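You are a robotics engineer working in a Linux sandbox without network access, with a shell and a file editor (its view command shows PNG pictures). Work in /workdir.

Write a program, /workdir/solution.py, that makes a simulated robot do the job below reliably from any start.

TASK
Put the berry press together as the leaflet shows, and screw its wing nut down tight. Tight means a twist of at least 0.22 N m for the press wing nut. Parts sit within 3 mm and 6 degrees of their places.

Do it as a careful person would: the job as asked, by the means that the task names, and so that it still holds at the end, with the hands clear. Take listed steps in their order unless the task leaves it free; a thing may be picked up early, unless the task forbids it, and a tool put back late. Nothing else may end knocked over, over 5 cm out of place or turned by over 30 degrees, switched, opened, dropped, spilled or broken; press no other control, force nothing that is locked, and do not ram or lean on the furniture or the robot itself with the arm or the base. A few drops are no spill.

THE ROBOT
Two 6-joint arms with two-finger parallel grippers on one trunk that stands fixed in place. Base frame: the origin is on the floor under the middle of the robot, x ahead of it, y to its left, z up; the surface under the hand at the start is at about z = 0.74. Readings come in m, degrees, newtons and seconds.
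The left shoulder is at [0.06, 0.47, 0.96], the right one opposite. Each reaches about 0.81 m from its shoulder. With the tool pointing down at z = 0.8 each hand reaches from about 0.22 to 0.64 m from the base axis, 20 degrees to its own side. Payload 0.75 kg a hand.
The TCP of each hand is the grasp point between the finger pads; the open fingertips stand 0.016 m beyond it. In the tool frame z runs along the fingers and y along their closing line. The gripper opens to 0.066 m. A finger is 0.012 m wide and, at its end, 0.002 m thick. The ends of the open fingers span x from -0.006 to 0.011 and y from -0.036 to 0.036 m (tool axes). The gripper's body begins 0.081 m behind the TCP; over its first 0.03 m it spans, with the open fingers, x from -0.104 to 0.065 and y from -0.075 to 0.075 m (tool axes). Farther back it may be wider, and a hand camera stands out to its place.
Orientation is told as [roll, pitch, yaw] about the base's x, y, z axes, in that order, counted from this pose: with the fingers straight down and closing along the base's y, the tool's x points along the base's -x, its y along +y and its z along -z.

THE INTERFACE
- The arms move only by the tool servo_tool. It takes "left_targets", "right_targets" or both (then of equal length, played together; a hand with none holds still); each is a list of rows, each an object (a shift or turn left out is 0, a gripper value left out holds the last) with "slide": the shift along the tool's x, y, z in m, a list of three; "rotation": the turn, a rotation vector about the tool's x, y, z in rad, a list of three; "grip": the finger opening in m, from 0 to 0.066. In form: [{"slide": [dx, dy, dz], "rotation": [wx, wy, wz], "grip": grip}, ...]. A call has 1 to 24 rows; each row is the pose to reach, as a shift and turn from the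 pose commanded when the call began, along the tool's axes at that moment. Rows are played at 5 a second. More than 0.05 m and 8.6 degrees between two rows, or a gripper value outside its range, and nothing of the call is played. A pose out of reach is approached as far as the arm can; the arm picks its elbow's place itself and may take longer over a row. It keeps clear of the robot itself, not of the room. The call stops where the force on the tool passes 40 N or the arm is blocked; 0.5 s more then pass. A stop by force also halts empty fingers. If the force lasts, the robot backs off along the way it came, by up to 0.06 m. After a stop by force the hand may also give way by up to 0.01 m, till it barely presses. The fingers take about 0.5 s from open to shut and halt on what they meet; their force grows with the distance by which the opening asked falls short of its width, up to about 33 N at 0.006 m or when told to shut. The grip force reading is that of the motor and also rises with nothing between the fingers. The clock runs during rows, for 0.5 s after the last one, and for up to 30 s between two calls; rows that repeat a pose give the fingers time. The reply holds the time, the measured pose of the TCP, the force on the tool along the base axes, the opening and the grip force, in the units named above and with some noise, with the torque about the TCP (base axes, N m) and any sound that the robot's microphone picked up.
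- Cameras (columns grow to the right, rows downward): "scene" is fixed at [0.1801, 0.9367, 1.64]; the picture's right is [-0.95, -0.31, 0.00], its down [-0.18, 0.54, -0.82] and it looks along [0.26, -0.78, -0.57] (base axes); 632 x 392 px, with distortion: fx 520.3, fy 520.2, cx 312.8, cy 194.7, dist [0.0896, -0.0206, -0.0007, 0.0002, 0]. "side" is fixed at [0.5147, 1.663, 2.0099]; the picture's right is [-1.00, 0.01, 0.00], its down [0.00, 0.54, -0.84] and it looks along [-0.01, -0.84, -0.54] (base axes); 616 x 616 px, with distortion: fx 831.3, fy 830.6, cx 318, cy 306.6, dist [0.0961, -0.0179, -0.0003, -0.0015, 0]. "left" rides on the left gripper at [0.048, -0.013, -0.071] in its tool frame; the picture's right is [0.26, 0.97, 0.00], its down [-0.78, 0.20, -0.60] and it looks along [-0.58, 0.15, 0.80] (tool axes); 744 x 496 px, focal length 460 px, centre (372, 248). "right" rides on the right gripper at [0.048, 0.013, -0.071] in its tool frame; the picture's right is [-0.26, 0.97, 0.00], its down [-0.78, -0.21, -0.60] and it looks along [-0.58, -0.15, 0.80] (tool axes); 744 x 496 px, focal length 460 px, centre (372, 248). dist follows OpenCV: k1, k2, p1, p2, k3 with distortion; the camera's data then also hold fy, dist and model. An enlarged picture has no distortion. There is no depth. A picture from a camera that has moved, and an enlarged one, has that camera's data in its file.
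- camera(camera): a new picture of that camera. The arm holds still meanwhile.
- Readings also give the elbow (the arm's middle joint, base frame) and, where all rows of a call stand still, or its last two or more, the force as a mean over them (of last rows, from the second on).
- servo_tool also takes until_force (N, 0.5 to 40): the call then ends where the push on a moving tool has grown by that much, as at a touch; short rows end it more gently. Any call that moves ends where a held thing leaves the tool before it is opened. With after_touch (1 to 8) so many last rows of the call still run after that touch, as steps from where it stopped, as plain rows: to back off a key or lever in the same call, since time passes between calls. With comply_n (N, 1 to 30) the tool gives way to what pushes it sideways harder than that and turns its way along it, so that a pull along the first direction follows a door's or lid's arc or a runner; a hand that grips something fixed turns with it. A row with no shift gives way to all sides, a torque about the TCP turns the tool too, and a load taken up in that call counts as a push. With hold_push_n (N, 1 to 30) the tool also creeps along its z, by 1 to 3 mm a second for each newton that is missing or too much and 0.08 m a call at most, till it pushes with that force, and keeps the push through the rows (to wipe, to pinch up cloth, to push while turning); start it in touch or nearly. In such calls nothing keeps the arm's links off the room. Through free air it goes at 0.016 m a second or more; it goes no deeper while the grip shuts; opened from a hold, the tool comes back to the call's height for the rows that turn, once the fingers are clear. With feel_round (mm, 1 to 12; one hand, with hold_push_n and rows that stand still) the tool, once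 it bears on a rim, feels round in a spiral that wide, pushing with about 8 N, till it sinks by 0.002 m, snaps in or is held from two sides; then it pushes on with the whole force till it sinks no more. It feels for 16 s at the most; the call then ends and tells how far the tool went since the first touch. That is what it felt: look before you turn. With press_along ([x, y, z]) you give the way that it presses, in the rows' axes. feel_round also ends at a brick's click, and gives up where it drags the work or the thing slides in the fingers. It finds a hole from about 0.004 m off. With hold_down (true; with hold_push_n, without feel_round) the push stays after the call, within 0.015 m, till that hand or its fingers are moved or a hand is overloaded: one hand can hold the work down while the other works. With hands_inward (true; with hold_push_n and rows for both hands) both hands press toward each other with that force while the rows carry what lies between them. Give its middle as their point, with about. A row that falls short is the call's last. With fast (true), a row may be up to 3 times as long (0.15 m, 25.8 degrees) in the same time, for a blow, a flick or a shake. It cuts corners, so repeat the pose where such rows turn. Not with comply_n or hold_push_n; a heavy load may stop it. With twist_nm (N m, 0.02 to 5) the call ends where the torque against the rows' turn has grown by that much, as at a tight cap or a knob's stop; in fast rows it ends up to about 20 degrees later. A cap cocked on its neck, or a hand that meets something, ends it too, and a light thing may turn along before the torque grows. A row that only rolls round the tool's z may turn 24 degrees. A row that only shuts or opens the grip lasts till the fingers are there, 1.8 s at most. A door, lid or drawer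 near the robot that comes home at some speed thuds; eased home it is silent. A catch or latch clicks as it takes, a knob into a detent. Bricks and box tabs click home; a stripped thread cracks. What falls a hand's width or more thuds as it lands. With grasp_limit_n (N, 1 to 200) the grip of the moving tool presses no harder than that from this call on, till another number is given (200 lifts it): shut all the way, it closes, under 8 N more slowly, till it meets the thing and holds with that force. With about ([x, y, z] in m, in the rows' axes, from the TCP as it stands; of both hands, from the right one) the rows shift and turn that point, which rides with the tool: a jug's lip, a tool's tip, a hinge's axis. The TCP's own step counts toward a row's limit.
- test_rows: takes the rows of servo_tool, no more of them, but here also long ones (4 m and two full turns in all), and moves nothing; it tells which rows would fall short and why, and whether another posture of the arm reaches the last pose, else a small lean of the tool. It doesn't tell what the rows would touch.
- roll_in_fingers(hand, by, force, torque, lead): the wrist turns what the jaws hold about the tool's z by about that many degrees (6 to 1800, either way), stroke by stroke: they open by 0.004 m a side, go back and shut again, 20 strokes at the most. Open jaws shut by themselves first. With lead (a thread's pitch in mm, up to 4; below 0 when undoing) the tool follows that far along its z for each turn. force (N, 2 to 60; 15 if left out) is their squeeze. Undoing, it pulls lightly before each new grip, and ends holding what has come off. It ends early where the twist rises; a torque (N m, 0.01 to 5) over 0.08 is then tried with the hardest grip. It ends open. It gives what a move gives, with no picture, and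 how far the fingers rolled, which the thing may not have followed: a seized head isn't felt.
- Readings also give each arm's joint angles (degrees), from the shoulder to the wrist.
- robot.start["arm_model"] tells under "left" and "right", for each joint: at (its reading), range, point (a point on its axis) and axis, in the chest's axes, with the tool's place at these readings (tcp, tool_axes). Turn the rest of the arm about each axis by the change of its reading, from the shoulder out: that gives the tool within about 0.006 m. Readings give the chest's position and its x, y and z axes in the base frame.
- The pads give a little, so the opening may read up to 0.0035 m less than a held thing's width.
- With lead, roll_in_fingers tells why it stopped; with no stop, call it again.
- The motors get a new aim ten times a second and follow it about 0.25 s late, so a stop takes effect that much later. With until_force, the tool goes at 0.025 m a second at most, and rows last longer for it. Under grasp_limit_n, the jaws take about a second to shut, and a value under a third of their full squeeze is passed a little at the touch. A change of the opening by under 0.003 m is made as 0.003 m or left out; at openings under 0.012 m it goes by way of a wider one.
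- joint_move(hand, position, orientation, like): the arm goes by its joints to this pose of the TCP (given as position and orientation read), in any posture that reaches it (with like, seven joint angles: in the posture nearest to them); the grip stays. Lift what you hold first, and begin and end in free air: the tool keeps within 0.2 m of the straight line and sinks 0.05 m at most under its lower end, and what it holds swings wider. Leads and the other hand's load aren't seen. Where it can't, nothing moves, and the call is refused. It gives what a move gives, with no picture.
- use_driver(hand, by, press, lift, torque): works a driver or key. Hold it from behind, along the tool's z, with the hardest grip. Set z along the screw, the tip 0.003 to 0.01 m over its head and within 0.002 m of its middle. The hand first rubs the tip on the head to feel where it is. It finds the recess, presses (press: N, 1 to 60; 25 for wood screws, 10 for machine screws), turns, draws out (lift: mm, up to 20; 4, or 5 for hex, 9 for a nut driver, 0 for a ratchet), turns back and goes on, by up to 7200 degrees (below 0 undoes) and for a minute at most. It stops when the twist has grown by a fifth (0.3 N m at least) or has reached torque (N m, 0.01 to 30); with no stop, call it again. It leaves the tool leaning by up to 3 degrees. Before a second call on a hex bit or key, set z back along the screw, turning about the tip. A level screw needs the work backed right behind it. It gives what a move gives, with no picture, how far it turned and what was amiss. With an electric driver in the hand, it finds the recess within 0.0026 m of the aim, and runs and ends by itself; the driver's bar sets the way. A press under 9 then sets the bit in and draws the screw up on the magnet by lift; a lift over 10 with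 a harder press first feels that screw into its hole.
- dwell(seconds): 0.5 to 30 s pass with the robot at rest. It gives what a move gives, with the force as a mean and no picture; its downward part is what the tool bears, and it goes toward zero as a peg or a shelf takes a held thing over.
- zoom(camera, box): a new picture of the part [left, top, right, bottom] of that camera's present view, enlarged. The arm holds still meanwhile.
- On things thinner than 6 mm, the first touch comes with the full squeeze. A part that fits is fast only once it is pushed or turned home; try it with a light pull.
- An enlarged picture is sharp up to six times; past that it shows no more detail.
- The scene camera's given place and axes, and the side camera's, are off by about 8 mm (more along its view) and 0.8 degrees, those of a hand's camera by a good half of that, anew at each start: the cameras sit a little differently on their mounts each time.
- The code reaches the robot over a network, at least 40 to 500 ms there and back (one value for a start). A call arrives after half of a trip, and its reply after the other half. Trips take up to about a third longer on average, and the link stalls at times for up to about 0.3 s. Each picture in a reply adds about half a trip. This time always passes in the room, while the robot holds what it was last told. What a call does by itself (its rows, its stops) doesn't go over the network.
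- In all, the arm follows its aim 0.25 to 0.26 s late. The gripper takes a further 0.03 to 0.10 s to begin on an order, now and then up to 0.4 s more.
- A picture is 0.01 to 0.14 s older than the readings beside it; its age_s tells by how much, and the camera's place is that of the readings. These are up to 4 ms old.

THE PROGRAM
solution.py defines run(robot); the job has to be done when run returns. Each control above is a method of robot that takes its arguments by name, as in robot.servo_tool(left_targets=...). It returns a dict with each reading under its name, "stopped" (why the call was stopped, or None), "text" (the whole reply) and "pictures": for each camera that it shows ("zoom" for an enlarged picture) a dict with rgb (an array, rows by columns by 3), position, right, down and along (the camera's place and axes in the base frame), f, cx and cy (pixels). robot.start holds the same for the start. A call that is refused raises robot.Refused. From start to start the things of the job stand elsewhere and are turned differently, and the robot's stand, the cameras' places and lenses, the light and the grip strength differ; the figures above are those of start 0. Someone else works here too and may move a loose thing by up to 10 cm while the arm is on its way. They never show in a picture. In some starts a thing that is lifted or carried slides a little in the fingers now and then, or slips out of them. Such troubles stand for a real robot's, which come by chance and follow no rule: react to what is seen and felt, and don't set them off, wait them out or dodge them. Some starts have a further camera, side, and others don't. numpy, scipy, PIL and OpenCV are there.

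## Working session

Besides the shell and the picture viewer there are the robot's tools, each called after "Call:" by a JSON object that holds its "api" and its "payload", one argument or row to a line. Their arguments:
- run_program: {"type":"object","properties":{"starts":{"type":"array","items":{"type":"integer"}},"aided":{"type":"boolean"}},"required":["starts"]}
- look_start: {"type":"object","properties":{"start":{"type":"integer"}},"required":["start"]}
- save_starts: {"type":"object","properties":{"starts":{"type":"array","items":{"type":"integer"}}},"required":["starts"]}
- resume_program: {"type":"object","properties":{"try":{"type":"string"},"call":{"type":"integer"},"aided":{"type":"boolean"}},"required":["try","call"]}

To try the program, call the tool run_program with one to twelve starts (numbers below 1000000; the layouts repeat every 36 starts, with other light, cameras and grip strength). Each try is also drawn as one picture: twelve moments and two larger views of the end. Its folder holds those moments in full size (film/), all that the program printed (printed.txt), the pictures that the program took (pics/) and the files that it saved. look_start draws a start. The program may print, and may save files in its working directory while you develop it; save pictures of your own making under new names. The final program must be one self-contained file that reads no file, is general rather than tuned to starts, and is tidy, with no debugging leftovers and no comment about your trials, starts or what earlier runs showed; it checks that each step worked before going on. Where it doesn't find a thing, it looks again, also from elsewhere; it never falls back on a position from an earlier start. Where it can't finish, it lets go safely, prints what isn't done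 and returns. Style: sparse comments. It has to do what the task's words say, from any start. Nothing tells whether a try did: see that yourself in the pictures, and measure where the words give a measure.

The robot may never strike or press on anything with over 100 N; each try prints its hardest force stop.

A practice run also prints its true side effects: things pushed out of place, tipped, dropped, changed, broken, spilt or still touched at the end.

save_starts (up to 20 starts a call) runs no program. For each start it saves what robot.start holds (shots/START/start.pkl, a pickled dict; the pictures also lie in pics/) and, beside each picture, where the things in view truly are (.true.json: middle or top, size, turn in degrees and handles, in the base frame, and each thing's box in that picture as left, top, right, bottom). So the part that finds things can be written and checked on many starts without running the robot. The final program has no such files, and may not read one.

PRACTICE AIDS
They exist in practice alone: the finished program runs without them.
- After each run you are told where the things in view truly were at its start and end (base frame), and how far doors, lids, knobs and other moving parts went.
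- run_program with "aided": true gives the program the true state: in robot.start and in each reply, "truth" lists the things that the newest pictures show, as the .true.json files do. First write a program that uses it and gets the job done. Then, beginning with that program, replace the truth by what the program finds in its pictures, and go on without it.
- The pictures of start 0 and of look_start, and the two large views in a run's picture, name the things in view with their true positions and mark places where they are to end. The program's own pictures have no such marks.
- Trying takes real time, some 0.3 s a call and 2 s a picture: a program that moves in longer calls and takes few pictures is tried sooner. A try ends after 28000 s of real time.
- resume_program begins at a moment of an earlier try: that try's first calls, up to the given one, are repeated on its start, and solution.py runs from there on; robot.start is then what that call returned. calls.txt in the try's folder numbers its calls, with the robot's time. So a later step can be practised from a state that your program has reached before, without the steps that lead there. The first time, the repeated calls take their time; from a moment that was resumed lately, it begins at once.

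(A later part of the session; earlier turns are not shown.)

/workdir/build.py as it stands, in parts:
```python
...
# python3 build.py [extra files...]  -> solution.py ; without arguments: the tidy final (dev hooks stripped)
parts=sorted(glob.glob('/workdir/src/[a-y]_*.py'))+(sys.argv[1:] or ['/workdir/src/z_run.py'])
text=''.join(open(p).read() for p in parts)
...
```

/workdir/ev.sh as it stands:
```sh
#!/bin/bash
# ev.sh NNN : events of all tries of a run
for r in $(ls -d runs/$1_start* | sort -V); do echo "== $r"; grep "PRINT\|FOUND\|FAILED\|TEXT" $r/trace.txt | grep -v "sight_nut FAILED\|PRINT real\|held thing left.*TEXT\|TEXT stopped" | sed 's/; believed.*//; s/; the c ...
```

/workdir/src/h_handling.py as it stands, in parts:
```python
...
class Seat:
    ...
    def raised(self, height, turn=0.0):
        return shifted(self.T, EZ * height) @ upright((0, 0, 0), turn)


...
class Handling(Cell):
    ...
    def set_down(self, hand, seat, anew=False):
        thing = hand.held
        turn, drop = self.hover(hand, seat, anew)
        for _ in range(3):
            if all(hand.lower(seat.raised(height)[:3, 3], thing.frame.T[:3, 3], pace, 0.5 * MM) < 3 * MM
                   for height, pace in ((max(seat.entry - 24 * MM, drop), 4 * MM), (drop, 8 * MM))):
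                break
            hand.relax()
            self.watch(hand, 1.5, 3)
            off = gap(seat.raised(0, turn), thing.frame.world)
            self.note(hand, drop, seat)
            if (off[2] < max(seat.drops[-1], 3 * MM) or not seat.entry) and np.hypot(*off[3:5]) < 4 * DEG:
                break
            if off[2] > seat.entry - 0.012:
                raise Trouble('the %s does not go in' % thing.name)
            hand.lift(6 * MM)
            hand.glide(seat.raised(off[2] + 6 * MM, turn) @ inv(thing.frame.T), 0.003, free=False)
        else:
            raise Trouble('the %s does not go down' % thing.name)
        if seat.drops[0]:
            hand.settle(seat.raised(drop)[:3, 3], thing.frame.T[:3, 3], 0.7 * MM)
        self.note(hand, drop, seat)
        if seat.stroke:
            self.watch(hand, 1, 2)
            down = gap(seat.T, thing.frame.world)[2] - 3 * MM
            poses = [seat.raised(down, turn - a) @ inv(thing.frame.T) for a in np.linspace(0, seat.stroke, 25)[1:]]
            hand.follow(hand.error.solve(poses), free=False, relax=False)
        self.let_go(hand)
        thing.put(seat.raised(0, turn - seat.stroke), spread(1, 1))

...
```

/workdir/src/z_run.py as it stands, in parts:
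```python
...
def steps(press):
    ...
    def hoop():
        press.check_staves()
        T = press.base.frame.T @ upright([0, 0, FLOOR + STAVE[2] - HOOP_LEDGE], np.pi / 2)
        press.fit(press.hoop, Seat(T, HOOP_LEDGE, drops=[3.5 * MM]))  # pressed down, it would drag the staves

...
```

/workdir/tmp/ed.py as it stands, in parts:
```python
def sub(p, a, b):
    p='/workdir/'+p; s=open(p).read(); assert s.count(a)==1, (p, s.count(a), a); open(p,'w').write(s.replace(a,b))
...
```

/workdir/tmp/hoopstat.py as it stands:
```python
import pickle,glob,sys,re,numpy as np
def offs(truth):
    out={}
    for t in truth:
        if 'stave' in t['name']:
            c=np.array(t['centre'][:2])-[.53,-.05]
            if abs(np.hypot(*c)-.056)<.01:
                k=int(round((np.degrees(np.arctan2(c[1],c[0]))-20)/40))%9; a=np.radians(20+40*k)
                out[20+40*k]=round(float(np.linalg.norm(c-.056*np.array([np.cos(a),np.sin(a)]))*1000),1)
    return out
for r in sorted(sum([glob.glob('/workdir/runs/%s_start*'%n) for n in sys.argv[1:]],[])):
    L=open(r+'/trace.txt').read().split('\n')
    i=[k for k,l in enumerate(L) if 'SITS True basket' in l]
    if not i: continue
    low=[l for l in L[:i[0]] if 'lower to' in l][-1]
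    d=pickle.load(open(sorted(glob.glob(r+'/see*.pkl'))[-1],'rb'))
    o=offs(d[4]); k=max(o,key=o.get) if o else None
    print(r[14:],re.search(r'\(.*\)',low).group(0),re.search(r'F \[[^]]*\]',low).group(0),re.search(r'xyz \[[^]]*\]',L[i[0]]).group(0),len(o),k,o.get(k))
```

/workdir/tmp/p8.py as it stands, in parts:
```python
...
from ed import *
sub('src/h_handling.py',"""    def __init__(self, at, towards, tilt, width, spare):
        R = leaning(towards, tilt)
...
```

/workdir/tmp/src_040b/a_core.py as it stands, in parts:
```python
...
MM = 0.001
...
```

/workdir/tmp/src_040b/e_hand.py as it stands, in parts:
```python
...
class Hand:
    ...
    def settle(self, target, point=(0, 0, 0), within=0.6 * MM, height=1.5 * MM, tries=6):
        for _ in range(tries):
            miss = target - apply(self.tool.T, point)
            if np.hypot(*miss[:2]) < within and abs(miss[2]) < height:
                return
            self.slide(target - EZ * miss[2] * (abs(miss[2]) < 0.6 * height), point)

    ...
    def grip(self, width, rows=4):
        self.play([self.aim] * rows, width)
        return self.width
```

```bash
cd /workdir; python3 tmp/hoopstat.py 041; W=140 ./ev.sh 041 | grep -v "PRINT DONE"; for r in runs/041_start*; do grep "watch.*pressing plate" $r/trace.txt | head -1 | sed 's/.*pressing plate/plate/' | cut -c1-150; done
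```

```text
041_start250 (0.1 0.1 3.8 | 0.3 -0.2 -179.9) F [-12.4 -11.2  -3.7] xyz [ -0.7  -0.  134.4] 9 140 1.0
041_start251 (-0.3 -0.1 4.0 | 0.4 -0.3 -179.5) F [4.1 4.  0.4] xyz [ -1.3  -1.9 134.4] 9 100 1.4
041_start252 (0.3 -0.4 3.9 | 0.8 -1.1 -179.4) F [6.8 5.1 0. ] xyz [ -0.9   0.  134.2] 9 20 0.6
041_start253 (0.2 -0.3 3.7 | -0.0 0.7 179.7) F [13.  10.7 -1.5] xyz [  0.1   0.3 134.5] 9 20 0.9
041_start254 (0.7 -0.1 3.2 | 0.3 0.7 -0.3) F [ 5.1  7.4 -2.7] xyz [ -1.3  -0.9 134.4] 9 100 0.7
041_start255 (-0.5 -0.4 3.5 | -0.6 0.0 179.8) F [-11.1  -9.3  -4.3] xyz [ -0.6  -1.2 134.4] 9 20 0.6
041_start256 (0.3 0.6 3.3 | 0.0 -0.2 -179.9) F [-4.3 -2.  -1.7] xyz [ -0.8   0.3 134.2] 9 60 1.1
041_start257 (0.6 0.0 2.0 | -0.4 0.1 -179.8) F [-8.3 -7.2 -0.9] xyz [ -0.5  -0.2 134.4] 9 220 0.9
041_start258 (0.2 0.4 3.7 | 0.1 -0.3 -179.7) F [12.7 12.1 -1.5] xyz [ -1.5  -1.1 134.6] 9 60 1.1
041_start259 (-0.6 -0.1 3.0 | 1.2 -1.0 179.2) F [-12.2 -12.2  -2.8] xyz [ -1.3  -1.1 134.3] 9 340 0.6
041_start260 (-0.4 -0.1 2.8 | 0.4 0.1 179.1) F [-11.4 -11.8  -3. ] xyz [ -0.1  -0.5 134.5] 9 340 0.9
041_start261 (-0.3 -0.0 2.5 | -0.4 0.6 -179.5) F [-10.3  -8.4  -3.1] xyz [  0.7  -0.3 134.3] 9 100 0.9
== runs/041_start250
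[762 1408s] see#121 check_place FAILED >   0.1s
[764 1408s] see#122 check_place FAILED >   0.4s
[764 1408s] PRINT the thrust collar is not where it was
[773 1433s] see#124 still FAILED >   0.1s
[775 1439s] see#125 still FAILED >   0.0s
[781 1465s] FOUND thrust collar xyz [  76.2 -449.    -1.6] yaw -0.4 tilt 0.5 TRUE [  76. -448.    5.] yaw -132.0 tilt 0
start yaw -9.9 [1244 2392s] STROKE r t50 a115 pried 7.9 Mz -0.22  188.] yaw 66.4 tilt
== runs/041_start251
start yaw -9.9 [1253 2827s] STROKE r t45 a110 pried 9.5 Mz -0.31 .  187.9] yaw 67.1 t
== runs/041_start252
start yaw -9.1 [1205 2431s] STROKE r t45 a115 pried 8.8 Mz -0.26  188.] yaw 69.0 tilt
== runs/041_start253
[677 1173s] see#108 check_place FAILED >   0.2s
[679 1173s] see#109 check_place FAILED >   1.3s
[679 1173s] PRINT the pressing plate is not where it was
[688 1197s] see#111 still FAILED >   0.0s
[690 1200s] see#112 still FAILED >   0.0s
[694 1212s] see#113 still FAILED >   0.0s
[696 1221s] FOUND pressing plate xyz [-135.1 -364.4    0.5] yaw 1.1 tilt 0.1 TRUE [-135. -364.   43.] yaw -92.0 tilt 0
start yaw 0.2 [1229 2212s] STROKE r t50 a110 pried 8.0 Mz -0.28  188.] yaw 75.9 tilt
== runs/041_start254
[59 225s] see#20 check_place FAILED >   0.2s
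[61 225s] see#21 check_place FAILED >   0.7s
[61 225s] PRINT the drain grid is not where it was
[78 280s] see#25 still FAILED >   0.0s
[81 294s] FOUND drain grid xyz [161.2 -82.7   0.3] yaw 0.2 tilt 0.1 TRUE [161. -82.  10.] yaw -98.0 tilt 0
[768 1596s] PRINT the right arm was stopped: stopped in row 8 (right hand): the held thing left the tool
[788 1656s] see#130 still FAILED >   0.0s
[791 1671s] FOUND pressing block xyz [ 104.6 -243.     0.4] yaw 0.2 tilt 0.3 TRUE [ 104. -242.   16.] yaw -96.0 tilt 0
start yaw -9.6 [1300 2773s] STROKE r t45 a110 pried 9.0 Mz -0.37 .  187.9] yaw 65.5 t
== runs/041_start255
[12 19s] see#4 survey FAILED >   0.7s
[13 19s] see#5 survey FAILED >   0.4s
start yaw -0.5 [1221 2136s] STROKE r t45 a110 pried 7.2 Mz -0.47  188.] yaw 74.6 tilt
== runs/041_start256
[57 173s] PRINT the right arm was stopped: stopped in row 6 (right hand): the held thing left the tool
[79 234s] FOUND drain grid xyz [ 129.6 -196.3   -0.1] yaw 50.0 tilt 0.2 TRUE [ 130. -196.   10.] yaw -128.0 tilt 0
start yaw -9.9 [1241 2242s] STROKE r t40 a110 pried 8.3 Mz -0.54 .  187.9] yaw 65.1 t
== runs/041_start257
start yaw 0.8 [1226 2478s] STROKE r t50 a115 pried 11.2 Mz -0.21  188.] yaw 77.4 til
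== runs/041_start258
start yaw -10.1 [1202 2310s] STROKE r t40 a110 pried 8.4 Mz -0.45  188.] yaw 66.1 tilt
== runs/041_start259
start yaw -9.9 [1209 2705s] STROKE r t50 a110 pried 9.9 Mz -0.31 .  187.9] yaw 65.9 t
== runs/041_start260
[757 1329s] see#121 check_place FAILED >   0.1s
[759 1329s] see#122 check_place FAILED >   0.4s
[759 1329s] PRINT the thrust collar is not where it was
[768 1354s] see#124 still FAILED >   0.0s
[770 1360s] see#125 still FAILED >   0.0s
[776 1384s] FOUND thrust collar xyz [  96.3 -343.2   -1.2] yaw 0.1 tilt 0.6 TRUE [  96. -343.    5.] yaw -104.0 tilt 0
start yaw -10.1 [1214 2244s] STROKE r t40 a110 pried 8.1 Mz -0.71  188.] yaw 65.2 tilt
== runs/041_start261
start yaw -9.9 [1238 2408s] STROKE r t45 a115 pried 8.0 Mz -0.32 .  187.9] yaw 65.8 t
plate(0.1 -0.1 0.0 | -0.1 0.0 -0.0) EV [308] pick 0 ERR -0.1 0.2 1.0 yaw 0.0 tilt 0.6/1 4.0s
plate(-0.1 0.2 0.1 | 0.2 0.0 0.0) EV [263] pick 0 ERR 0.5 -0.0 1.1 yaw 0.0 tilt 0.3/0 4.1s
plate(0.5 -0.0 0.0 | -0.1 -0.1 0.0) EV [326] pick 0 ERR -0.5 0.2 1.2 yaw 0.0 tilt 0.4/0 3.6s
plate(0.7 0.3 -0.9 | 0.2 -0.0 -0.0) EV [278] pick 0 ERR 0.2 0.4 1.0 yaw 0.0 tilt 0.3/0 4.5s
plate(0.6 0.0 0.1 | -0.0 -0.1 -0.0) EV [334] pick 0 ERR 0.4 0.6 0.8 yaw 0.0 tilt 0.5/1 4.3s
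plate(-0.4 0.2 -0.3 | 0.0 0.1 0.0) EV [288] pick 0 ERR -0.1 0.5 0.7 yaw 0.0 tilt 0.7/1 4.0s
plate(0.6 -0.1 0.1 | 0.0 -0.0 0.0) EV [230] pick 0 ERR -0.3 0.0 1.0 yaw 0.0 tilt 0.1/0 3.6s
plate(0.3 0.2 0.3 | 0.1 -0.1 -0.0) EV [218, 221, 227, 222, 217, 222] pick 0 ERR 0.2 -0.5 0.2 yaw 0.0 tilt 0.1/0 5.6s
plate(-0.0 -0.1 0.1 | 0.0 -0.0 -0.0) EV [210] pick 0 ERR 0.2 -1.2 0.4 yaw 0.0 tilt 0.2/0 3.2s
plate(0.8 0.2 0.2 | 0.1 -0.3 -0.0) EV [205] pick 0 ERR 0.3 0.1 1.3 yaw 0.0 tilt 0.1/0 3.9s
plate(0.5 0.4 0.5 | 0.3 -0.1 -0.0) EV [305] pick 0 ERR -0.4 0.3 1.0 yaw 0.0 tilt 0.2/0 4.0s
plate(-0.2 0.0 0.2 | 0.1 -0.1 -0.0) EV [265] pick 0 ERR 0.3 -1.4 0.4 yaw 0.0 tilt 0.4/0 3.5s
```

View /workdir/runs/041_start254/film.png

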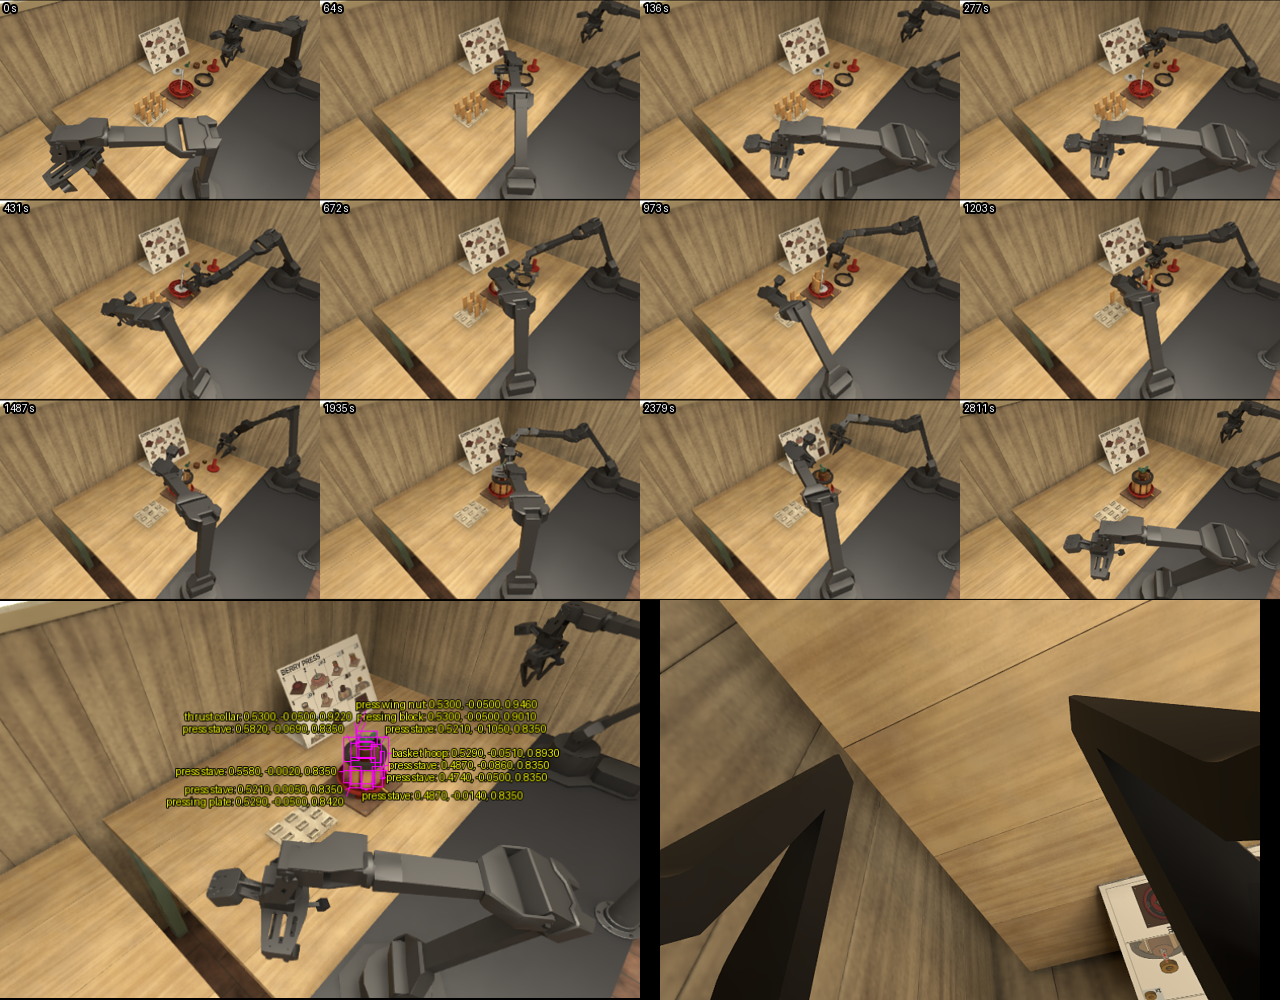

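```bash
cd /workdir; r=runs/041_start251; i=$(grep -n "SITS True basket" $r/trace.txt | head -1 | cut -d: -f1); sed -n "$((i-4)),$((i))p" $r/trace.txt | cut -c1-200;  sed -n "$((i-4))p" $r/trace.txt | sed 's/.*basket/basket/'; ls $r | grep -v "^v\|^see"; n=$(sed -n "$((i-3))p" $r/trace.txt | sed 's/^\[\([0-9]*\) .*/\1/'); sed -n "$((n-2)),$((n+5))p" $r/calls.txt | cut -c1-420; grep -n "class Friction" -A62 src/d_arm.py
```

```text
[641 1410s] see#105 watch le/base:0.84(277) le/ hoop:0.91(426) ri/base:0.93(67) ri/ hoop:0.81(83) sc/base:0.92(619) sc/ hoop:0.89(371) > left(0.2 0.0 -0.2 | 0.0 -0.1 -0.1) right(0.1 -0.2 0.1 | 0.0 -0.
[649 1425s]    lower to 4: (-0.3 -0.1 4.0 | 0.4 -0.3 -179.5) F [4.1 4.  0.4] w 5.5 load 2.1
[651 1428s] grip right 18 -> 17.5 0.1 q [ 40.  50.  50. -10.  64.  44.]
[655 1431s] see#106 sits le/base:0.80(292) le/ hoop:0.91(395) ri/base:0.95(91) ri/ hoop:0.85(204) sc/base:0.92(652) sc/ hoop:0.85(427) > left(0.0 -0.0 -0.1 | 0.0 -0.0 0.0) right(0.0 0.3 0.1 | 0.0 0.1 
[655 1431s] SITS True basket hoop xyz [ -1.3  -1.9 134.4] yaw -89.8 tilt 0.1 TRUE [ -1.  -2. 153.] yaw 90.0 tilt 0; believed [ -1.2  -1.9 152.3]
basket hoop(0.1 0.1 -0.0 | -0.0 -0.0 0.0) EV [431] pick 0 ERR -0.2 -0.3 -0.5 yaw -0.1 tilt 0.2/0 5.2s
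calls.txt
film
film.png
pics
printed.txt
snap_00.pkl
snap_01.pkl
snap_02.pkl
snap_03.pkl
snap_04.pkl
snap_05.pkl
snap_06.pkl
snap_07.pkl
snap_08.pkl
snap_09.pkl
snap_10.pkl
snap_11.pkl
snap_12.pkl
snap_13.pkl
snap_14.pkl
snap_15.pkl
solution.py
start.pkl
trace.txt
647 1421.5 s servo_tool
648 1423.0 s servo_tool
649 1424.6 s servo_tool
650 1425.9 s servo_tool
651 1427.8 s servo_tool
652 1431.0 s servo_tool
653 1431.5 s camera
654 1432.2 s camera
156:class Friction:
157-    """Learns how each joint trails its aim: a sag and a dead band, both growing with its load.
158-
159-    State: four terms for each joint, then the weight in the hand.
160-    """
161-
162-    STIFFNESS = np.array([90, 380, 370, 60, 60, 17])
163-
164-    def __init__(self, chain):
165-        self.chain = chain
166-        self.x = np.array([0, 0, 0.28, 0, 0, 2.2, 0.35, 0.7, 0, 1.7, 0.3, 0.4,
167-                           0, 0, 0.18, 0, 0, 0, 0.22, 0, 0, 0, 0.28, 0, 0]) * DEG
168-        self.P = np.diag(np.r_[np.tile(np.array([0.1, 0.4, 0.1, 0.25]) * DEG, 6), 0] ** 2)
169-
170-    def load(self, weight):
171-        self.P[24] = self.P[:, 24] = 0
172-        self.x[24], self.P[24, 24] = weight, (0.5 * weight) ** 2
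173-
174-    def yielding(self, q):
175-        """How far each joint gives under a newton of weight."""
176-        return -self.chain.jacobian(q)[2] / self.STIFFNESS
177-
178-    def levers(self, q):
179-        upper, fore, hand = np.sin(q[1]), np.sin(q[1] + q[2]), np.sin(q[1] + q[2] + q[4] * np.cos(q[3]))
180-        return np.array([0, 0.3 * upper + 0.25 * fore + 0.07 * hand, 0.3 * fore + 0.1 * hand,
181-                         0.3 * np.sin(q[3]) * np.sin(q[4]) * fore, 0.3 * hand, 0])
182-
183-    def band(self, q):
184-        """Each joint rests within half of aim + sag."""
185-        x, lever = self.x[:24].reshape(6, 4).T, self.levers(q)
186-        sag = x[0] + x[1] * lever + (self.x[24] * self.yielding(q) if self.x[24] else 0)
187-        return sag, np.maximum(x[2] + x[3] * np.abs(lever), 0.05 * DEG)
188-
189-    def rest(self, q, aim):
190-        sag, half = self.band(q)
191-        return np.clip(q, aim + sag - half, aim + sag + half)
192-
193-    def learn(self, q, way, lag, travelled, turning):
194-        drift = np.r_[np.tile(np.array([0.05, 0.05, 0.04, 0.03]) * DEG, 6), 0] ** 2
195-        self.P += np.diag(drift) * min(travelled + 0.03, 1)
196-        used, lever = np.flatnonzero(way), self.levers(q)
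197-        if len(used):
198-            terms = np.c_[np.ones(6), lever, -way, -way * np.abs(lever)]
199-            H = np.c_[(np.eye(6)[:, :, None] * terms).reshape(6, 24), self.yielding(q)][used]
200-            back = np.linalg.inv(self.chain.jacobian(q))[used]
201-            noise = back @ spread(0.4, 0.13 if turning else 0.035) @ back.T + np.eye(len(used)) * (0.04 * DEG) ** 2
202-            K = self.P @ H.T @ np.linalg.inv(H @ self.P @ H.T + noise)
203-            self.x += K @ np.clip(lag[used] - H @ self.x, -0.7 * DEG, 0.7 * DEG)
204-            self.P -= K @ H @ self.P
205-
206-    def slide(self, q, aim, lever, shift):
207-        """The aim's turn-free shift that moves a point, lever from the TCP, by shift."""
208-        sag, half = self.band(q)
209-        J = self.chain.jacobian(q)
210-        point, joints = J[:3] + np.cross(J[3:].T, lever).T, np.linalg.inv(self.chain.jacobian(aim))[:, :3]
211-        ways = np.array(list(np.ndindex((3,) * 6))) - 1
212-        moving = point * np.abs(ways)[:, None]
213-        A, b = moving @ joints, shift - np.einsum('nij,nj->ni', moving, aim + sag - ways * half - q)
214-        At = np.swapaxes(A, 1, 2)
215-        slides = np.linalg.solve(At @ A + 1e-3 * np.eye(3), At @ b[..., None])[..., 0]
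216-        moves = self.rest(q, aim + slides @ joints.T) - q
217-        cost = (((moves @ point.T - shift) * [1, 1, 0.5]) ** 2).sum(1) + 4e-4 * (slides ** 2).sum(1)
218-        return slides[np.argmin(cost + 3e-4 * ((moves @ J[3:].T) ** 2).sum(1))]
```

```bash
cd /workdir; python3 - <<'E'
import sys; sys.path.insert(0,'tmp')
from ed import sub
sub('src/h_handling.py','''            hand.settle(seat.raised(drop)[:3, 3], thing.frame.T[:3, 3], 0.7 * MM)
''','''            hand.settle(seat.raised(drop)[:3, 3], thing.frame.T[:3, 3], 0.7 * MM)
            hand.grip(hand.hold.release)
''')
sub('src/z_run.py',"drops=[3.5 * MM]","drops=[3 * MM]")
E
cat src/a_core.py src/b_fit.py
```

```text
import copy
import itertools

import cv2
import numpy as np
from scipy.ndimage import uniform_filter1d
from scipy.sparse.csgraph import dijkstra
from scipy.spatial.transform import Rotation

MM = 0.001
DEG = np.pi / 180
EX, EY, EZ = np.eye(3)


# ---------------------------------------------------------------- rigid poses

def unit(v):
    v = np.asarray(v, float)
    return v / (np.linalg.norm(v, axis=-1, keepdims=True) + 1e-12)


def rot(v):
    return Rotation.from_rotvec(v).as_matrix()


def rotvec(R):
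    return Rotation.from_matrix(R).as_rotvec()


def pose(p=(0, 0, 0), R=None):
    T = np.eye(4)
    T[:3, 3] = p
    if R is not None:
        T[:3, :3] = R
    return T


def upright(p, yaw=0.0):
    return pose(p, rot(EZ * yaw))


def inv(T):
    return pose(-T[:3, :3].T @ T[:3, 3], T[:3, :3].T)


def apply(T, P):
    return np.asarray(P, float) @ T[:3, :3].T + T[:3, 3]


def step(d):
    return pose(d[:3], rot(d[3:]))


def gap(A, B):
    """The shift and turn from pose A to pose B, in A's axes."""
    D = inv(A) @ B
    return np.r_[D[:3, 3], rotvec(D[:3, :3])]


def shifted(T, d):
    return pose(T[:3, 3] + d, T[:3, :3])


def backed(T, distance):
    return T @ pose(-EZ * distance)


def yaw_of(T):
    return np.arctan2(T[1, 0] - T[0, 1], T[0, 0] + T[1, 1])


def tilt_of(T):
    return np.arccos(np.clip(T[2, 2], -1, 1))


def wrap(a, period=2 * np.pi):
    return (a + period / 2) % period - period / 2


def first(option):
    return option[0]


def heading(a):
    return np.array([np.cos(a), np.sin(a), 0.0])


def spread(mm, deg):
    """A pose covariance from standard deviations in mm and degrees."""
    return np.diag(np.r_[np.ones(3) * mm * MM, np.ones(3) * deg * DEG] ** 2 + 1e-14)


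class Frame:
    """A pose relative to a parent frame."""

    def __init__(self, T, parent=None):
        self.T, self.parent = np.array(T, float), parent

    @property
    def world(self):
        return self.T if self.parent is None else self.parent.world @ self.T

    def within(self, other):
        return self is other or (self.parent is not None and self.parent.within(other))


# ---------------------------------------------------------------- shapes

class Shape:
    """Edge samples to look for, and the solids that hide what lies behind them."""

    def __init__(self, pitch=2 * MM, halo=0.8 * MM):
        self.pitch, self.halo = pitch, halo
        self.edges = np.zeros((0, 14))  # point, tangent, two face normals, rounding, weight
        self.hulls = np.zeros((0, 6, 4))
        self.tubes = []
        self.cells = []
        self.low, self.high = np.full(3, np.inf), np.full(3, -np.inf)

    def bound(self, points):
        self.low = np.minimum(self.low, np.min(points, 0))
        self.high = np.maximum(self.high, np.max(points, 0))

    def add(self, P, D, A=(0, 0, 0), B=(0, 0, 0), rounding=0.0, weight=1.0):
        n = len(P)
        cols = [np.broadcast_to(c, (n, 3)) for c in (P, D, A, B)]
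        self.edges = np.r_[self.edges, np.c_[(*cols, np.full(n, rounding), np.full(n, weight))]]

    def line(self, a, b, A=(0, 0, 0), B=(0, 0, 0), rounding=0.0, weight=1.0, n=None):
        a, b = np.asarray(a, float), np.asarray(b, float)
        n = n or max(2, int(np.linalg.norm(b - a) / self.pitch + 0.37))
        t = (np.arange(n) + 0.8) / (n + 0.6)
        self.add(a + t[:, None] * (b - a), unit(b - a), A, B, rounding, weight)

    def circle(self, r, z, at=(0, 0), weight=1.0, n=None):
        n = n or max(16, int(2 * np.pi * r / self.pitch + 0.37))
        a = np.arange(n) * 2 * np.pi / n
        c, s, o = np.cos(a), np.sin(a), np.zeros(n)
        self.add(np.c_[at[0] + r * c, at[1] + r * s, o + z], np.c_[-s, c, o], weight=weight)

    def barrel(self, r, a, b, weight=1.0):
        for side in (r, -r):
            self.line(a, b, rounding=side, weight=weight)

    def tube(self, inner, outer, low, high):
        self.tubes.append((inner, outer, low, high))
        self.bound([(-outer, -outer, low), (outer, outer, high)])

    def wedge(self, corners):
        """A convex solid with eight corners, ordered like those of a 2 x 2 x 2 array."""
        q = np.array(corners, float)
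        i, j, k = np.array([(0, 1, 2), (4, 5, 6), (0, 2, 6), (1, 3, 7), (0, 1, 4), (2, 3, 6)]).T
        normals = unit(np.cross(q[j] - q[i], q[k] - q[i]))
        normals *= np.sign((normals * (q[i] - q.mean(0))).sum(1, keepdims=True))
        self.hulls = np.r_[self.hulls, np.c_[normals, (normals @ q.T).max(1)][None]]
        self.cells.append(q.reshape(2, 2, 2, 3))
        self.bound(q)

    def block(self, T, size, rounding=0.0):
        half = np.asarray(size) / 2 - rounding * 0.5
        self.wedge(apply(T, [half * (x, y, z) for x in (-1, 1) for y in (-1, 1) for z in (-1, 1)]))

    def box(self, T, size, rounding=0.0, bottom=1.0, weight=1.0):
        self.block(T, size, rounding)
        half, R = np.asarray(size) / 2 - rounding, T[:3, :3]
        for k in range(3):
            i, j = (k + 1) % 3, (k + 2) % 3
            for si in (-1, 1):
                for sj in (-1, 1):
                    mid = T[:3, 3] + si * half[i] * R[:, i] + sj * half[j] * R[:, j]
                    low = (i == 2 and si < 0) or (j == 2 and sj < 0)
                    w = weight * (bottom if low else 1.0)
                    if w:
                        self.line(mid - half[k] * R[:, k], mid + half[k] * R[:, k],
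                                  si * R[:, i], sj * R[:, j], rounding, w)

    def outline(self, eye):
        """The edge points, tangents and weights as seen from eye (in the shape's frame)."""
        P, D, A, B = (self.edges[:, i:i + 3] for i in (0, 3, 6, 9))
        r, view = self.edges[:, 12:13], eye - P
        view = view - D * (view * D).sum(1, keepdims=True)
        sine = np.minimum(np.abs(r) / (np.linalg.norm(view, axis=1, keepdims=True) + 1e-9), 0.9)
        side = unit(np.cross(D, view))
        corner = unit(A + B)
        flip = np.where((side * corner).sum(1, keepdims=True) < 0, -1, 1) * np.sign(r)
        graze = side * flip * np.sqrt(1 - sine ** 2) + unit(view) * sine
        crease = ((A * view).sum(1) * (B * view).sum(1) > 0)[:, None]
        return P + np.abs(r) * np.where(crease, corner, graze), D, self.edges[:, 13] * np.where(crease[:, 0], 0.5, 1)

    def hides(self, eye, P, grow=-0.12 * MM):
        """Which sight lines from eye to P (in the shape's frame) pass through the shape."""
        ray = P - eye
        end = 1 - 0.25 * MM / np.linalg.norm(ray, axis=1)
        hit = np.zeros(len(P), bool)
        if len(self.hulls):
            n, d = self.hulls[..., :3].reshape(-1, 3), self.hulls[..., 3].ravel() + grow
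            den = (ray @ n.T).astype(np.float32) + np.float32(1e-12)
            t = ((d - n @ eye).astype(np.float32) / den).reshape(len(P), -1, 6)
            front = (den < 0).reshape(t.shape)
            enter = np.maximum(np.where(front, t, -9).max(2), 0.02)
            hit |= (enter < np.minimum(np.where(front, 9, t).min(2), end[:, None])).any(1)
        a, b = (ray[:, :2] ** 2).sum(1) + 1e-14, ray[:, :2] @ eye[:2]

        def chord(r):
            disc = b * b - a * (eye[:2] @ eye[:2] - r * r)
            root = np.sqrt(np.maximum(disc, 0))
            return (-b - root) / a, (-b + root) / a

        for inner, outer, low, high in self.tubes:
            ta, tb = ((z - eye[2]) / (ray[:, 2] + 1e-12) for z in (low - grow, high + grow))
            t0, t1 = chord(outer + grow)
            t0 = np.maximum(np.maximum(t0, np.minimum(ta, tb)), 0.02)
            t1 = np.minimum(np.minimum(t1, np.maximum(ta, tb)), end)
            u0, u1 = chord(max(inner - grow, 0) if inner else 0)
            hit |= (t0 < t1) & ((t0 < u0) | (t1 > u1))
        return hit

    def distance(self, P):
        """A lower bound on the signed distance of each point from the shape."""
        d = np.full(len(P), np.inf)
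        if len(self.hulls):
            planes = self.hulls.reshape(-1, 4).astype(np.float32)
            beyond = planes[:, :3] @ P.T.astype(np.float32) - planes[:, 3:]
            d = beyond.reshape(-1, 6, len(P)).max(1).min(0)
        for inner, outer, low, high in self.tubes:
            dr = np.maximum(inner - r, r - outer) if inner else r - outer
            dz = np.maximum(low - P[:, 2], P[:, 2] - high)
            outside = np.hypot(np.maximum(dr, 0), np.maximum(dz, 0))
            d = np.minimum(d, outside + np.minimum(np.maximum(dr, dz), 0))
        return d

    def skin(self, spacing):
        """Points spread over the shape's surface."""
        out = []
        for cell in self.cells:
            shares = []
            for axis in range(3):
                length = np.linalg.norm(np.diff(cell, axis=axis), axis=-1).max()
                t = np.linspace(0, 1, int(length / spacing) + 2)
                shares.append(np.c_[1 - t, t])
            grid = np.einsum('ai,bj,ck,ijkx->abcx', *shares, cell)
            face = np.ones(grid.shape[:3], bool)
            face[1:-1, 1:-1, 1:-1] = False
            out.append(grid[face])
        for _, r, low, high in self.tubes:
            a = np.linspace(0, 2 * np.pi, int(2 * np.pi * r / spacing) + 3)[1:]
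            for z in np.linspace(low, high, int((high - low) / spacing) + 2):
                out.append(np.c_[r * np.cos(a), r * np.sin(a), np.full(len(a), z)])
        return np.concatenate(out)


class Body:
    def __init__(self, shape, frame):
        self.shape, self.frame = shape, frame


# ---------------------------------------------------------------- pictures

class View:
    """A picture, its camera's frame, the bodies to fit in it, and others that only hide."""

    def __init__(self, picture, frame=None, bodies=(), screens=()):
        rgb = picture['rgb']
        self.f, self.centre = picture['f'], np.array([picture['cx'], picture['cy']]) - 0.5
        if 'dist' in picture:
            K = np.array([[self.f, 0, self.centre[0]], [0, self.f, self.centre[1]], [0, 0, 1]])
            given = K.copy()
            given[1, 1] = picture.get('fy', self.f)
            rgb = cv2.undistort(rgb, given, np.asarray(picture['dist'], float), None, K)
        self.rgb = rgb  # dev
        self.size = np.array(rgb.shape[1::-1])
        self.image = cv2.GaussianBlur(rgb.astype(np.float32), (0, 0), 0.6)
        axes = np.c_[picture['right'], picture['down'], picture['along']]
        self.given = pose(picture['position'], Rotation.from_matrix(axes).as_matrix())
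        self.frame = frame or Frame(self.given)
        self.bodies, self.screens = list(bodies), list(screens)

    def project(self, X):
        C = apply(inv(self.frame.world), X)
        depth = np.maximum(C[..., 2], 1e-3)
        return self.centre + self.f * C[..., :2] / depth[..., None], depth

    def inside(self, uv, margin=4):
        return ((uv > margin) & (uv < self.size - 1 - margin)).all(-1)

    def hidden(self, X, own=None):
        eye, out = self.frame.world[:3, 3], np.zeros(len(X), bool)
        for body in self.bodies + self.screens:
            back, shape = inv(body.frame.world), body.shape
            o, P = apply(back, eye), apply(back, X)
            ends = [(corner - o) / (P - o + 1e-12) for corner in (shape.low - shape.halo, shape.high + shape.halo)]
            near = np.maximum(np.minimum(*ends).max(1), 0) < np.minimum(np.maximum(*ends).min(1), 1)
            todo = np.flatnonzero(near & ~out)
            if len(todo):
                grow = -0.12 * MM if body is own else shape.halo if body in self.screens else 0.0
                out[todo] = shape.hides(o, P[todo], grow)
        return out

    def edges(self, body, whole=False):
        """Visible edge samples: their indices, places, pixels, normals, weights and gains."""
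        W, cam = body.frame.world, self.frame.world
        P, D, w = body.shape.outline(apply(inv(W), cam[:3, 3]))
        X, D = apply(W, P), D @ W[:3, :3].T
        uv, depth = self.project(X)
        along = (self.project(X + D * 1e-4)[0] - uv) * (body.shape.pitch / 1e-4)
        length = np.linalg.norm(along, axis=1)
        keep = np.flatnonzero((whole | self.inside(uv)) & (depth > 0.02) & (length > 0.5 * (not whole)))
        keep = keep[~self.hidden(X[keep], body)]
        X, uv, depth, along = X[keep], uv[keep], depth[keep], unit(along[keep])
        normal = np.c_[-along[:, 1], along[:, 0]]
        gain = np.c_[normal * self.f, -(normal * (uv - self.centre)).sum(1)] / depth[:, None]
        return keep, X, uv, normal, w[keep] * np.minimum(length[keep] / 4, 1), gain @ cam[:3, :3].T

    def profiles(self, uv, normal, reach):
        """Edge strength across each sample, at whole pixel offsets from -reach to reach."""
        s = np.arange(-reach - 1, reach + 2, dtype=np.float32)
        total = 0
        for t in (-2, -1, 0, 1, 2):
            x = uv[:, :1] + normal[:, :1] * s + normal[:, 1:] * t
            y = uv[:, 1:] + normal[:, 1:] * s - normal[:, :1] * t
            total = total + cv2.remap(self.image, x.astype(np.float32), y.astype(np.float32),
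                                      cv2.INTER_LINEAR, borderMode=cv2.BORDER_REPLICATE)
        level = uniform_filter1d(total, 11, axis=1, mode='nearest')[:, 1:-1] + 5 * 40
        slope = (total[:, 2:] - total[:, :-2]) / (2 * level)
        grey = slope.mean(2)
        return np.sqrt(grey ** 2 + 1.5 * ((slope - grey[..., None]) ** 2).sum(2))


# ---------------------------------------------------------------- fitting shapes to pictures

class Fit:
    """Moves free frames, each with a prior covariance, till the bodies' edges meet the pictures'."""

    def __init__(self, views, free):
        self.views, self.frames = views, list(free)
        self.prior = [f.T.copy() for f in self.frames]
        self.info = np.zeros((6 * len(free),) * 2)
        for i, f in enumerate(self.frames):
            self.info[6 * i:6 * i + 6, 6 * i:6 * i + 6] = np.linalg.inv(free[f])
        self.cov = np.linalg.inv(self.info)
        self.support, self.result = {}, {}

    def offset(self):
        return np.concatenate([gap(T, f.T) for T, f in zip(self.prior, self.frames)])

    def move(self, d):
        for i, f in enumerate(self.frames):
            f.T = f.T @ step(d[6 * i:6 * i + 6])

    def sample(self, reach):
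        rows, self.groups, n = [], [], 0
        for view in self.views:
            for body in view.bodies:
                _, X, uv, normal, w, gain = view.edges(body)
                if len(X) < 4:
                    continue
                J = np.zeros((len(X), len(self.info)))
                for i, f in enumerate(self.frames):
                    sign = int(body.frame.within(f)) - int(view.frame.within(f))
                    if sign:
                        R, o = f.world[:3, :3], f.world[:3, 3]
                        J[:, 6 * i:6 * i + 6] = sign * np.c_[gain @ R, np.cross(X - o, gain) @ R]
                rows.append((J, w, view.profiles(uv, normal, reach)))
                self.groups.append((view, body, slice(n, n + len(X))))
                n += len(X)
        return [np.concatenate(c) for c in zip(*rows)] if rows else None

    @staticmethod
    def peaks(E):
        """Where each profile has a crest, to a fraction of a pixel, and how clear it is."""
        left, mid, right = E[:, :-2], E[:, 1:-1], E[:, 2:]
        crest = (mid >= left) & (mid > right)
        where = np.arange(1, E.shape[1] - 1) - E.shape[1] // 2
        where = where + np.clip(0.5 * (left - right) / (left - 2 * mid + right - 1e-9), -0.5, 0.5)
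        floor = max(0.012, 1.6 * np.percentile(E, 30))
        return where, np.where(crest, np.clip((mid - floor) / (mid + 1.5 * floor), 0, 1), 0)

    def search(self, reach, tries=400, rounds=7, seed=0):
        """A randomised search within reach pixels for the pose that explains the most edges."""
        got = self.sample(reach + 1)
        if got is None:
            return
        J, w, E = got
        rng, off = np.random.default_rng(seed), self.offset()
        doubts = self.doubts(J)
        telling = np.minimum(4 * doubts / min(reach, doubts.max()), 1) ** 2
        pick = rng.permutation(np.flatnonzero(rng.random(len(J)) < telling))[:900]
        J, w = J[pick], w[pick] * min(1, 500 / w[pick].sum())
        clear = self.peaks(E[pick])[1].astype(np.float32)
        rows = np.arange(len(J)) * (2 * reach + 3) + reach + 1

        def smoothed(width):
            k = np.arange(-int(3 * width) - 1, int(3 * width) + 2)
            out = np.zeros_like(clear)
            wide = np.pad(clear, ((0, 0), (-k[0], k[-1])))
            for i, g in enumerate(np.exp(-0.5 * (k / width) ** 2)):
                np.maximum(out, wide[:, i:i + clear.shape[1]] * np.float32(g), out=out)
            mean = out.mean(1, keepdims=True)
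            return np.pad((out - mean) * w[:, None], ((0, 0), (1, 1))).ravel()

        def score(D, table):
            at = np.clip(np.rint(D @ J.T), -reach - 1, reach + 1).astype(np.int32) + rows
            return table[at].sum(1) - 1.0 * (((D + off) @ self.info) * (D + off)).sum(1)

        M = J.T @ J / len(J)

        def draw(n, pixels):
            L = np.linalg.cholesky(np.linalg.inv(self.info + M / pixels ** 2))
            return rng.standard_normal((n, len(off))) @ L.T

        width = max(reach / 7, 1.2)
        D = np.r_[np.zeros((1, len(off))), draw(3 * tries, reach / 3), draw(tries, reach / 6)]
        for _ in range(rounds):
            best = D[np.argsort(-score(D, smoothed(width)))[:tries // 12]]
            D = np.r_[best, np.repeat(best, 12, 0) + draw(12 * len(best), 0.55 * width)]
            width = max(0.75 * width, 1.0)
        self.move(D[np.argmax(score(D, smoothed(1.0)))])

    def polish(self, widths=(2.5, 1.6, 1.1, 0.8)):
        got = self.sample(int(2 * widths[0]) + 2)
        if got is None:
            return
        J, w, E = got
        where, clear = self.peaks(E)
        d, off = np.zeros(len(self.info)), self.offset()
        for width in np.repeat(widths, 3):
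            miss = where - (J @ d)[:, None]
            like = clear * np.exp(-0.5 * (miss / width) ** 2)
            total = like.sum(1)
            k = w * total / (total + 0.12)
            for _, _, part in self.groups:
                k[part] /= np.sqrt(1 + k[part].sum() / 150)
            H = (J.T * k) @ J + self.info
            pull = (like * miss).sum(1) / (total + 1e-9)
            d += np.linalg.solve(H, J.T @ (k * pull) - self.info @ (d + off))
        self.move(d)
        self.cov = np.linalg.inv(H)
        met = (clear * (np.abs(where - (J @ d)[:, None]) < 1.0)).max(1) > 0.1
        self.support = {(view, body): (float(w[part] @ met[part] / w[part].sum()), w[part].sum())
                        for view, body, part in self.groups}

    def doubts(self, J):
        """How many pixels the edges may lie from where they are expected."""
        return 3 * np.sqrt((J @ self.cov * J).sum(1))

    def run(self, reach=None, seed=0):
        if reach is None:
            got = self.sample(1)
            reach = min(max([np.percentile(self.doubts(got[0][part]), 80) for *_, part in self.groups], default=0), 90)
        while reach > 5:
            self.search(int(reach), seed=seed)
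            reach /= 3.5
        self.polish()
        self.polish((1.2, 0.8))
        return self

    def share(self, body=None):
        """The share of the expected edges that was found, and their amount."""
        got = [found for (_, seen), found in self.support.items() if body in (None, seen)]
        amount = sum(n for _, n in got)
        return (sum(s * n for s, n in got) / amount if amount else 0.0), amount

    def evidence(self, body):
        share, amount = self.share(body)
        return amount * (share - 0.4)

    def covariance(self, frame):
        i = 6 * self.frames.index(frame)
        return self.cov[i:i + 6, i:i + 6]


def distinct(options, count, apart):
    """The best of some rated poses, without those that are much like a better one."""
    chosen = []
    for score, T in sorted(options, key=first, reverse=True):
        if all((np.abs(gap(T, other)) > [apart] * 3 + [0.2] * 3).any() for _, other in chosen):
            chosen.append((score, T))
        if len(chosen) == count:
            break
    return chosen


class Finder:
    """Looks for a shape anywhere on a plane in one view, by the direction of edges that no known body explains."""

    WAYS = 8

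    def __init__(self, view, middle, spacing, known=()):
        self.view, self.middle, self.spacing = view, middle, spacing
        slack = np.clip(0.65 * spacing * view.f / view.project(middle)[1], 1, 12)
        self.unexplained = np.ones((self.WAYS, *view.image.shape[:2]), np.uint8)
        for body in known:
            for way, v, u in zip(*self.cells(body)):
                for near in range(way - 1, way + 2):
                    cv2.circle(self.unexplained[near % self.WAYS], (int(u), int(v)), 3, 0, -1)
        level = 8 * (cv2.blur(view.image, (11, 11)) + 40)
        gx, gy = (cv2.Sobel(view.image, -1, i, 1 - i) / level for i in (1, 0))
        strength = []
        for a in np.arange(self.WAYS) * np.pi / self.WAYS:
            slope = gx * np.float32(np.cos(a)) + gy * np.float32(np.sin(a))
            grey = slope.mean(2)
            strength.append(np.sqrt(grey ** 2 + 1.5 * ((slope - grey[..., None]) ** 2).sum(2)))
        floor = max(0.012, 1.6 * np.percentile(strength[0], 30))
        size = 2 * int(slack + 0.5) + 1
        disc = cv2.getStructuringElement(cv2.MORPH_ELLIPSE, (size, size))
        maps = []
        for s, across, unexplained in zip(strength, np.roll(strength, self.WAYS // 2, 0), self.unexplained):
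            clear = np.clip((s - floor) / (s + 1.5 * floor), 0, 1) * (s * s / (s * s + across ** 2 + 1e-9)) ** 3
            near = cv2.GaussianBlur(cv2.dilate(clear.astype(np.float32) * unexplained, disc), (0, 0), 0.5 * slack)
            maps.append(np.pad(near - 0.7 * cv2.blur(near, (7 * size, 7 * size)), 1))
        self.maps = np.array(maps)

    def way(self, normal):
        return np.rint(np.arctan2(normal[:, 1], normal[:, 0]) * self.WAYS / np.pi).astype(int) % self.WAYS

    def cells(self, body):
        """The direction, the row and the column of each edge point of a body."""
        uv, normal = self.view.edges(body)[2:4]
        return self.way(normal), *np.rint(uv).astype(int).T[::-1]

    def scores(self, shape, T, shifts, samples=120):
        view = self.view
        bare = copy.copy(view)
        bare.bodies, bare.screens = [Body(shape, Frame(T))], []
        _, X, _, normal, w, _ = bare.edges(bare.bodies[0], whole=True)
        if len(X) < 10:
            return np.zeros(len(shifts))
        pick = np.random.default_rng(0).permutation(len(X))[:samples]
        back = inv(view.frame.world)
        C = apply(back, X[pick]).astype(np.float32) + (shifts @ back[:3, :3].T).astype(np.float32)[:, None]
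        scale = view.f / np.maximum(C[..., 2], 1e-3)
        u, v = (np.clip(C[..., i] * scale + view.centre[i] + 1.5, 0, view.size[i] + 1).astype(int) for i in (0, 1))
        return self.maps[self.way(normal[pick]), v, u] @ w[pick] / w[pick].sum()

    def best(self, shape, rests, radius, count=4):
        """The likeliest poses in sight: each of rests, shifted on the plane to within radius of the middle."""
        view, spacing = self.view, self.spacing
        tile = np.arange(-10, 10) * spacing
        shifts = np.stack(np.meshgrid(tile, tile, [0.0]), -1).reshape(-1, 3)
        n, found = int(radius / (20 * spacing) + 0.5), []
        for i, j in np.ndindex(2 * n + 1, 2 * n + 1):
            d = np.array([i - n, j - n, 0]) * 20 * spacing
            centres = self.middle + d + shifts + apply(rests[0], (shape.low + shape.high) / 2)
            uv, depth = view.project(centres)
            inside = (np.linalg.norm(d + shifts, axis=1) < radius) & (depth > 0.05) & view.inside(uv)
            inside[inside] = ~view.hidden((centres + 0.1 * unit(view.frame.world[:3, 3] - centres))[inside])
            if inside.any():
                for rest in rests:
                    T = shifted(rest, self.middle + d)
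                    scores = self.scores(shape, T, shifts[inside])
                    found.append((scores.max(), shifted(T, shifts[inside][scores.argmax()])))
        return distinct(found, count, 4 * spacing)
```

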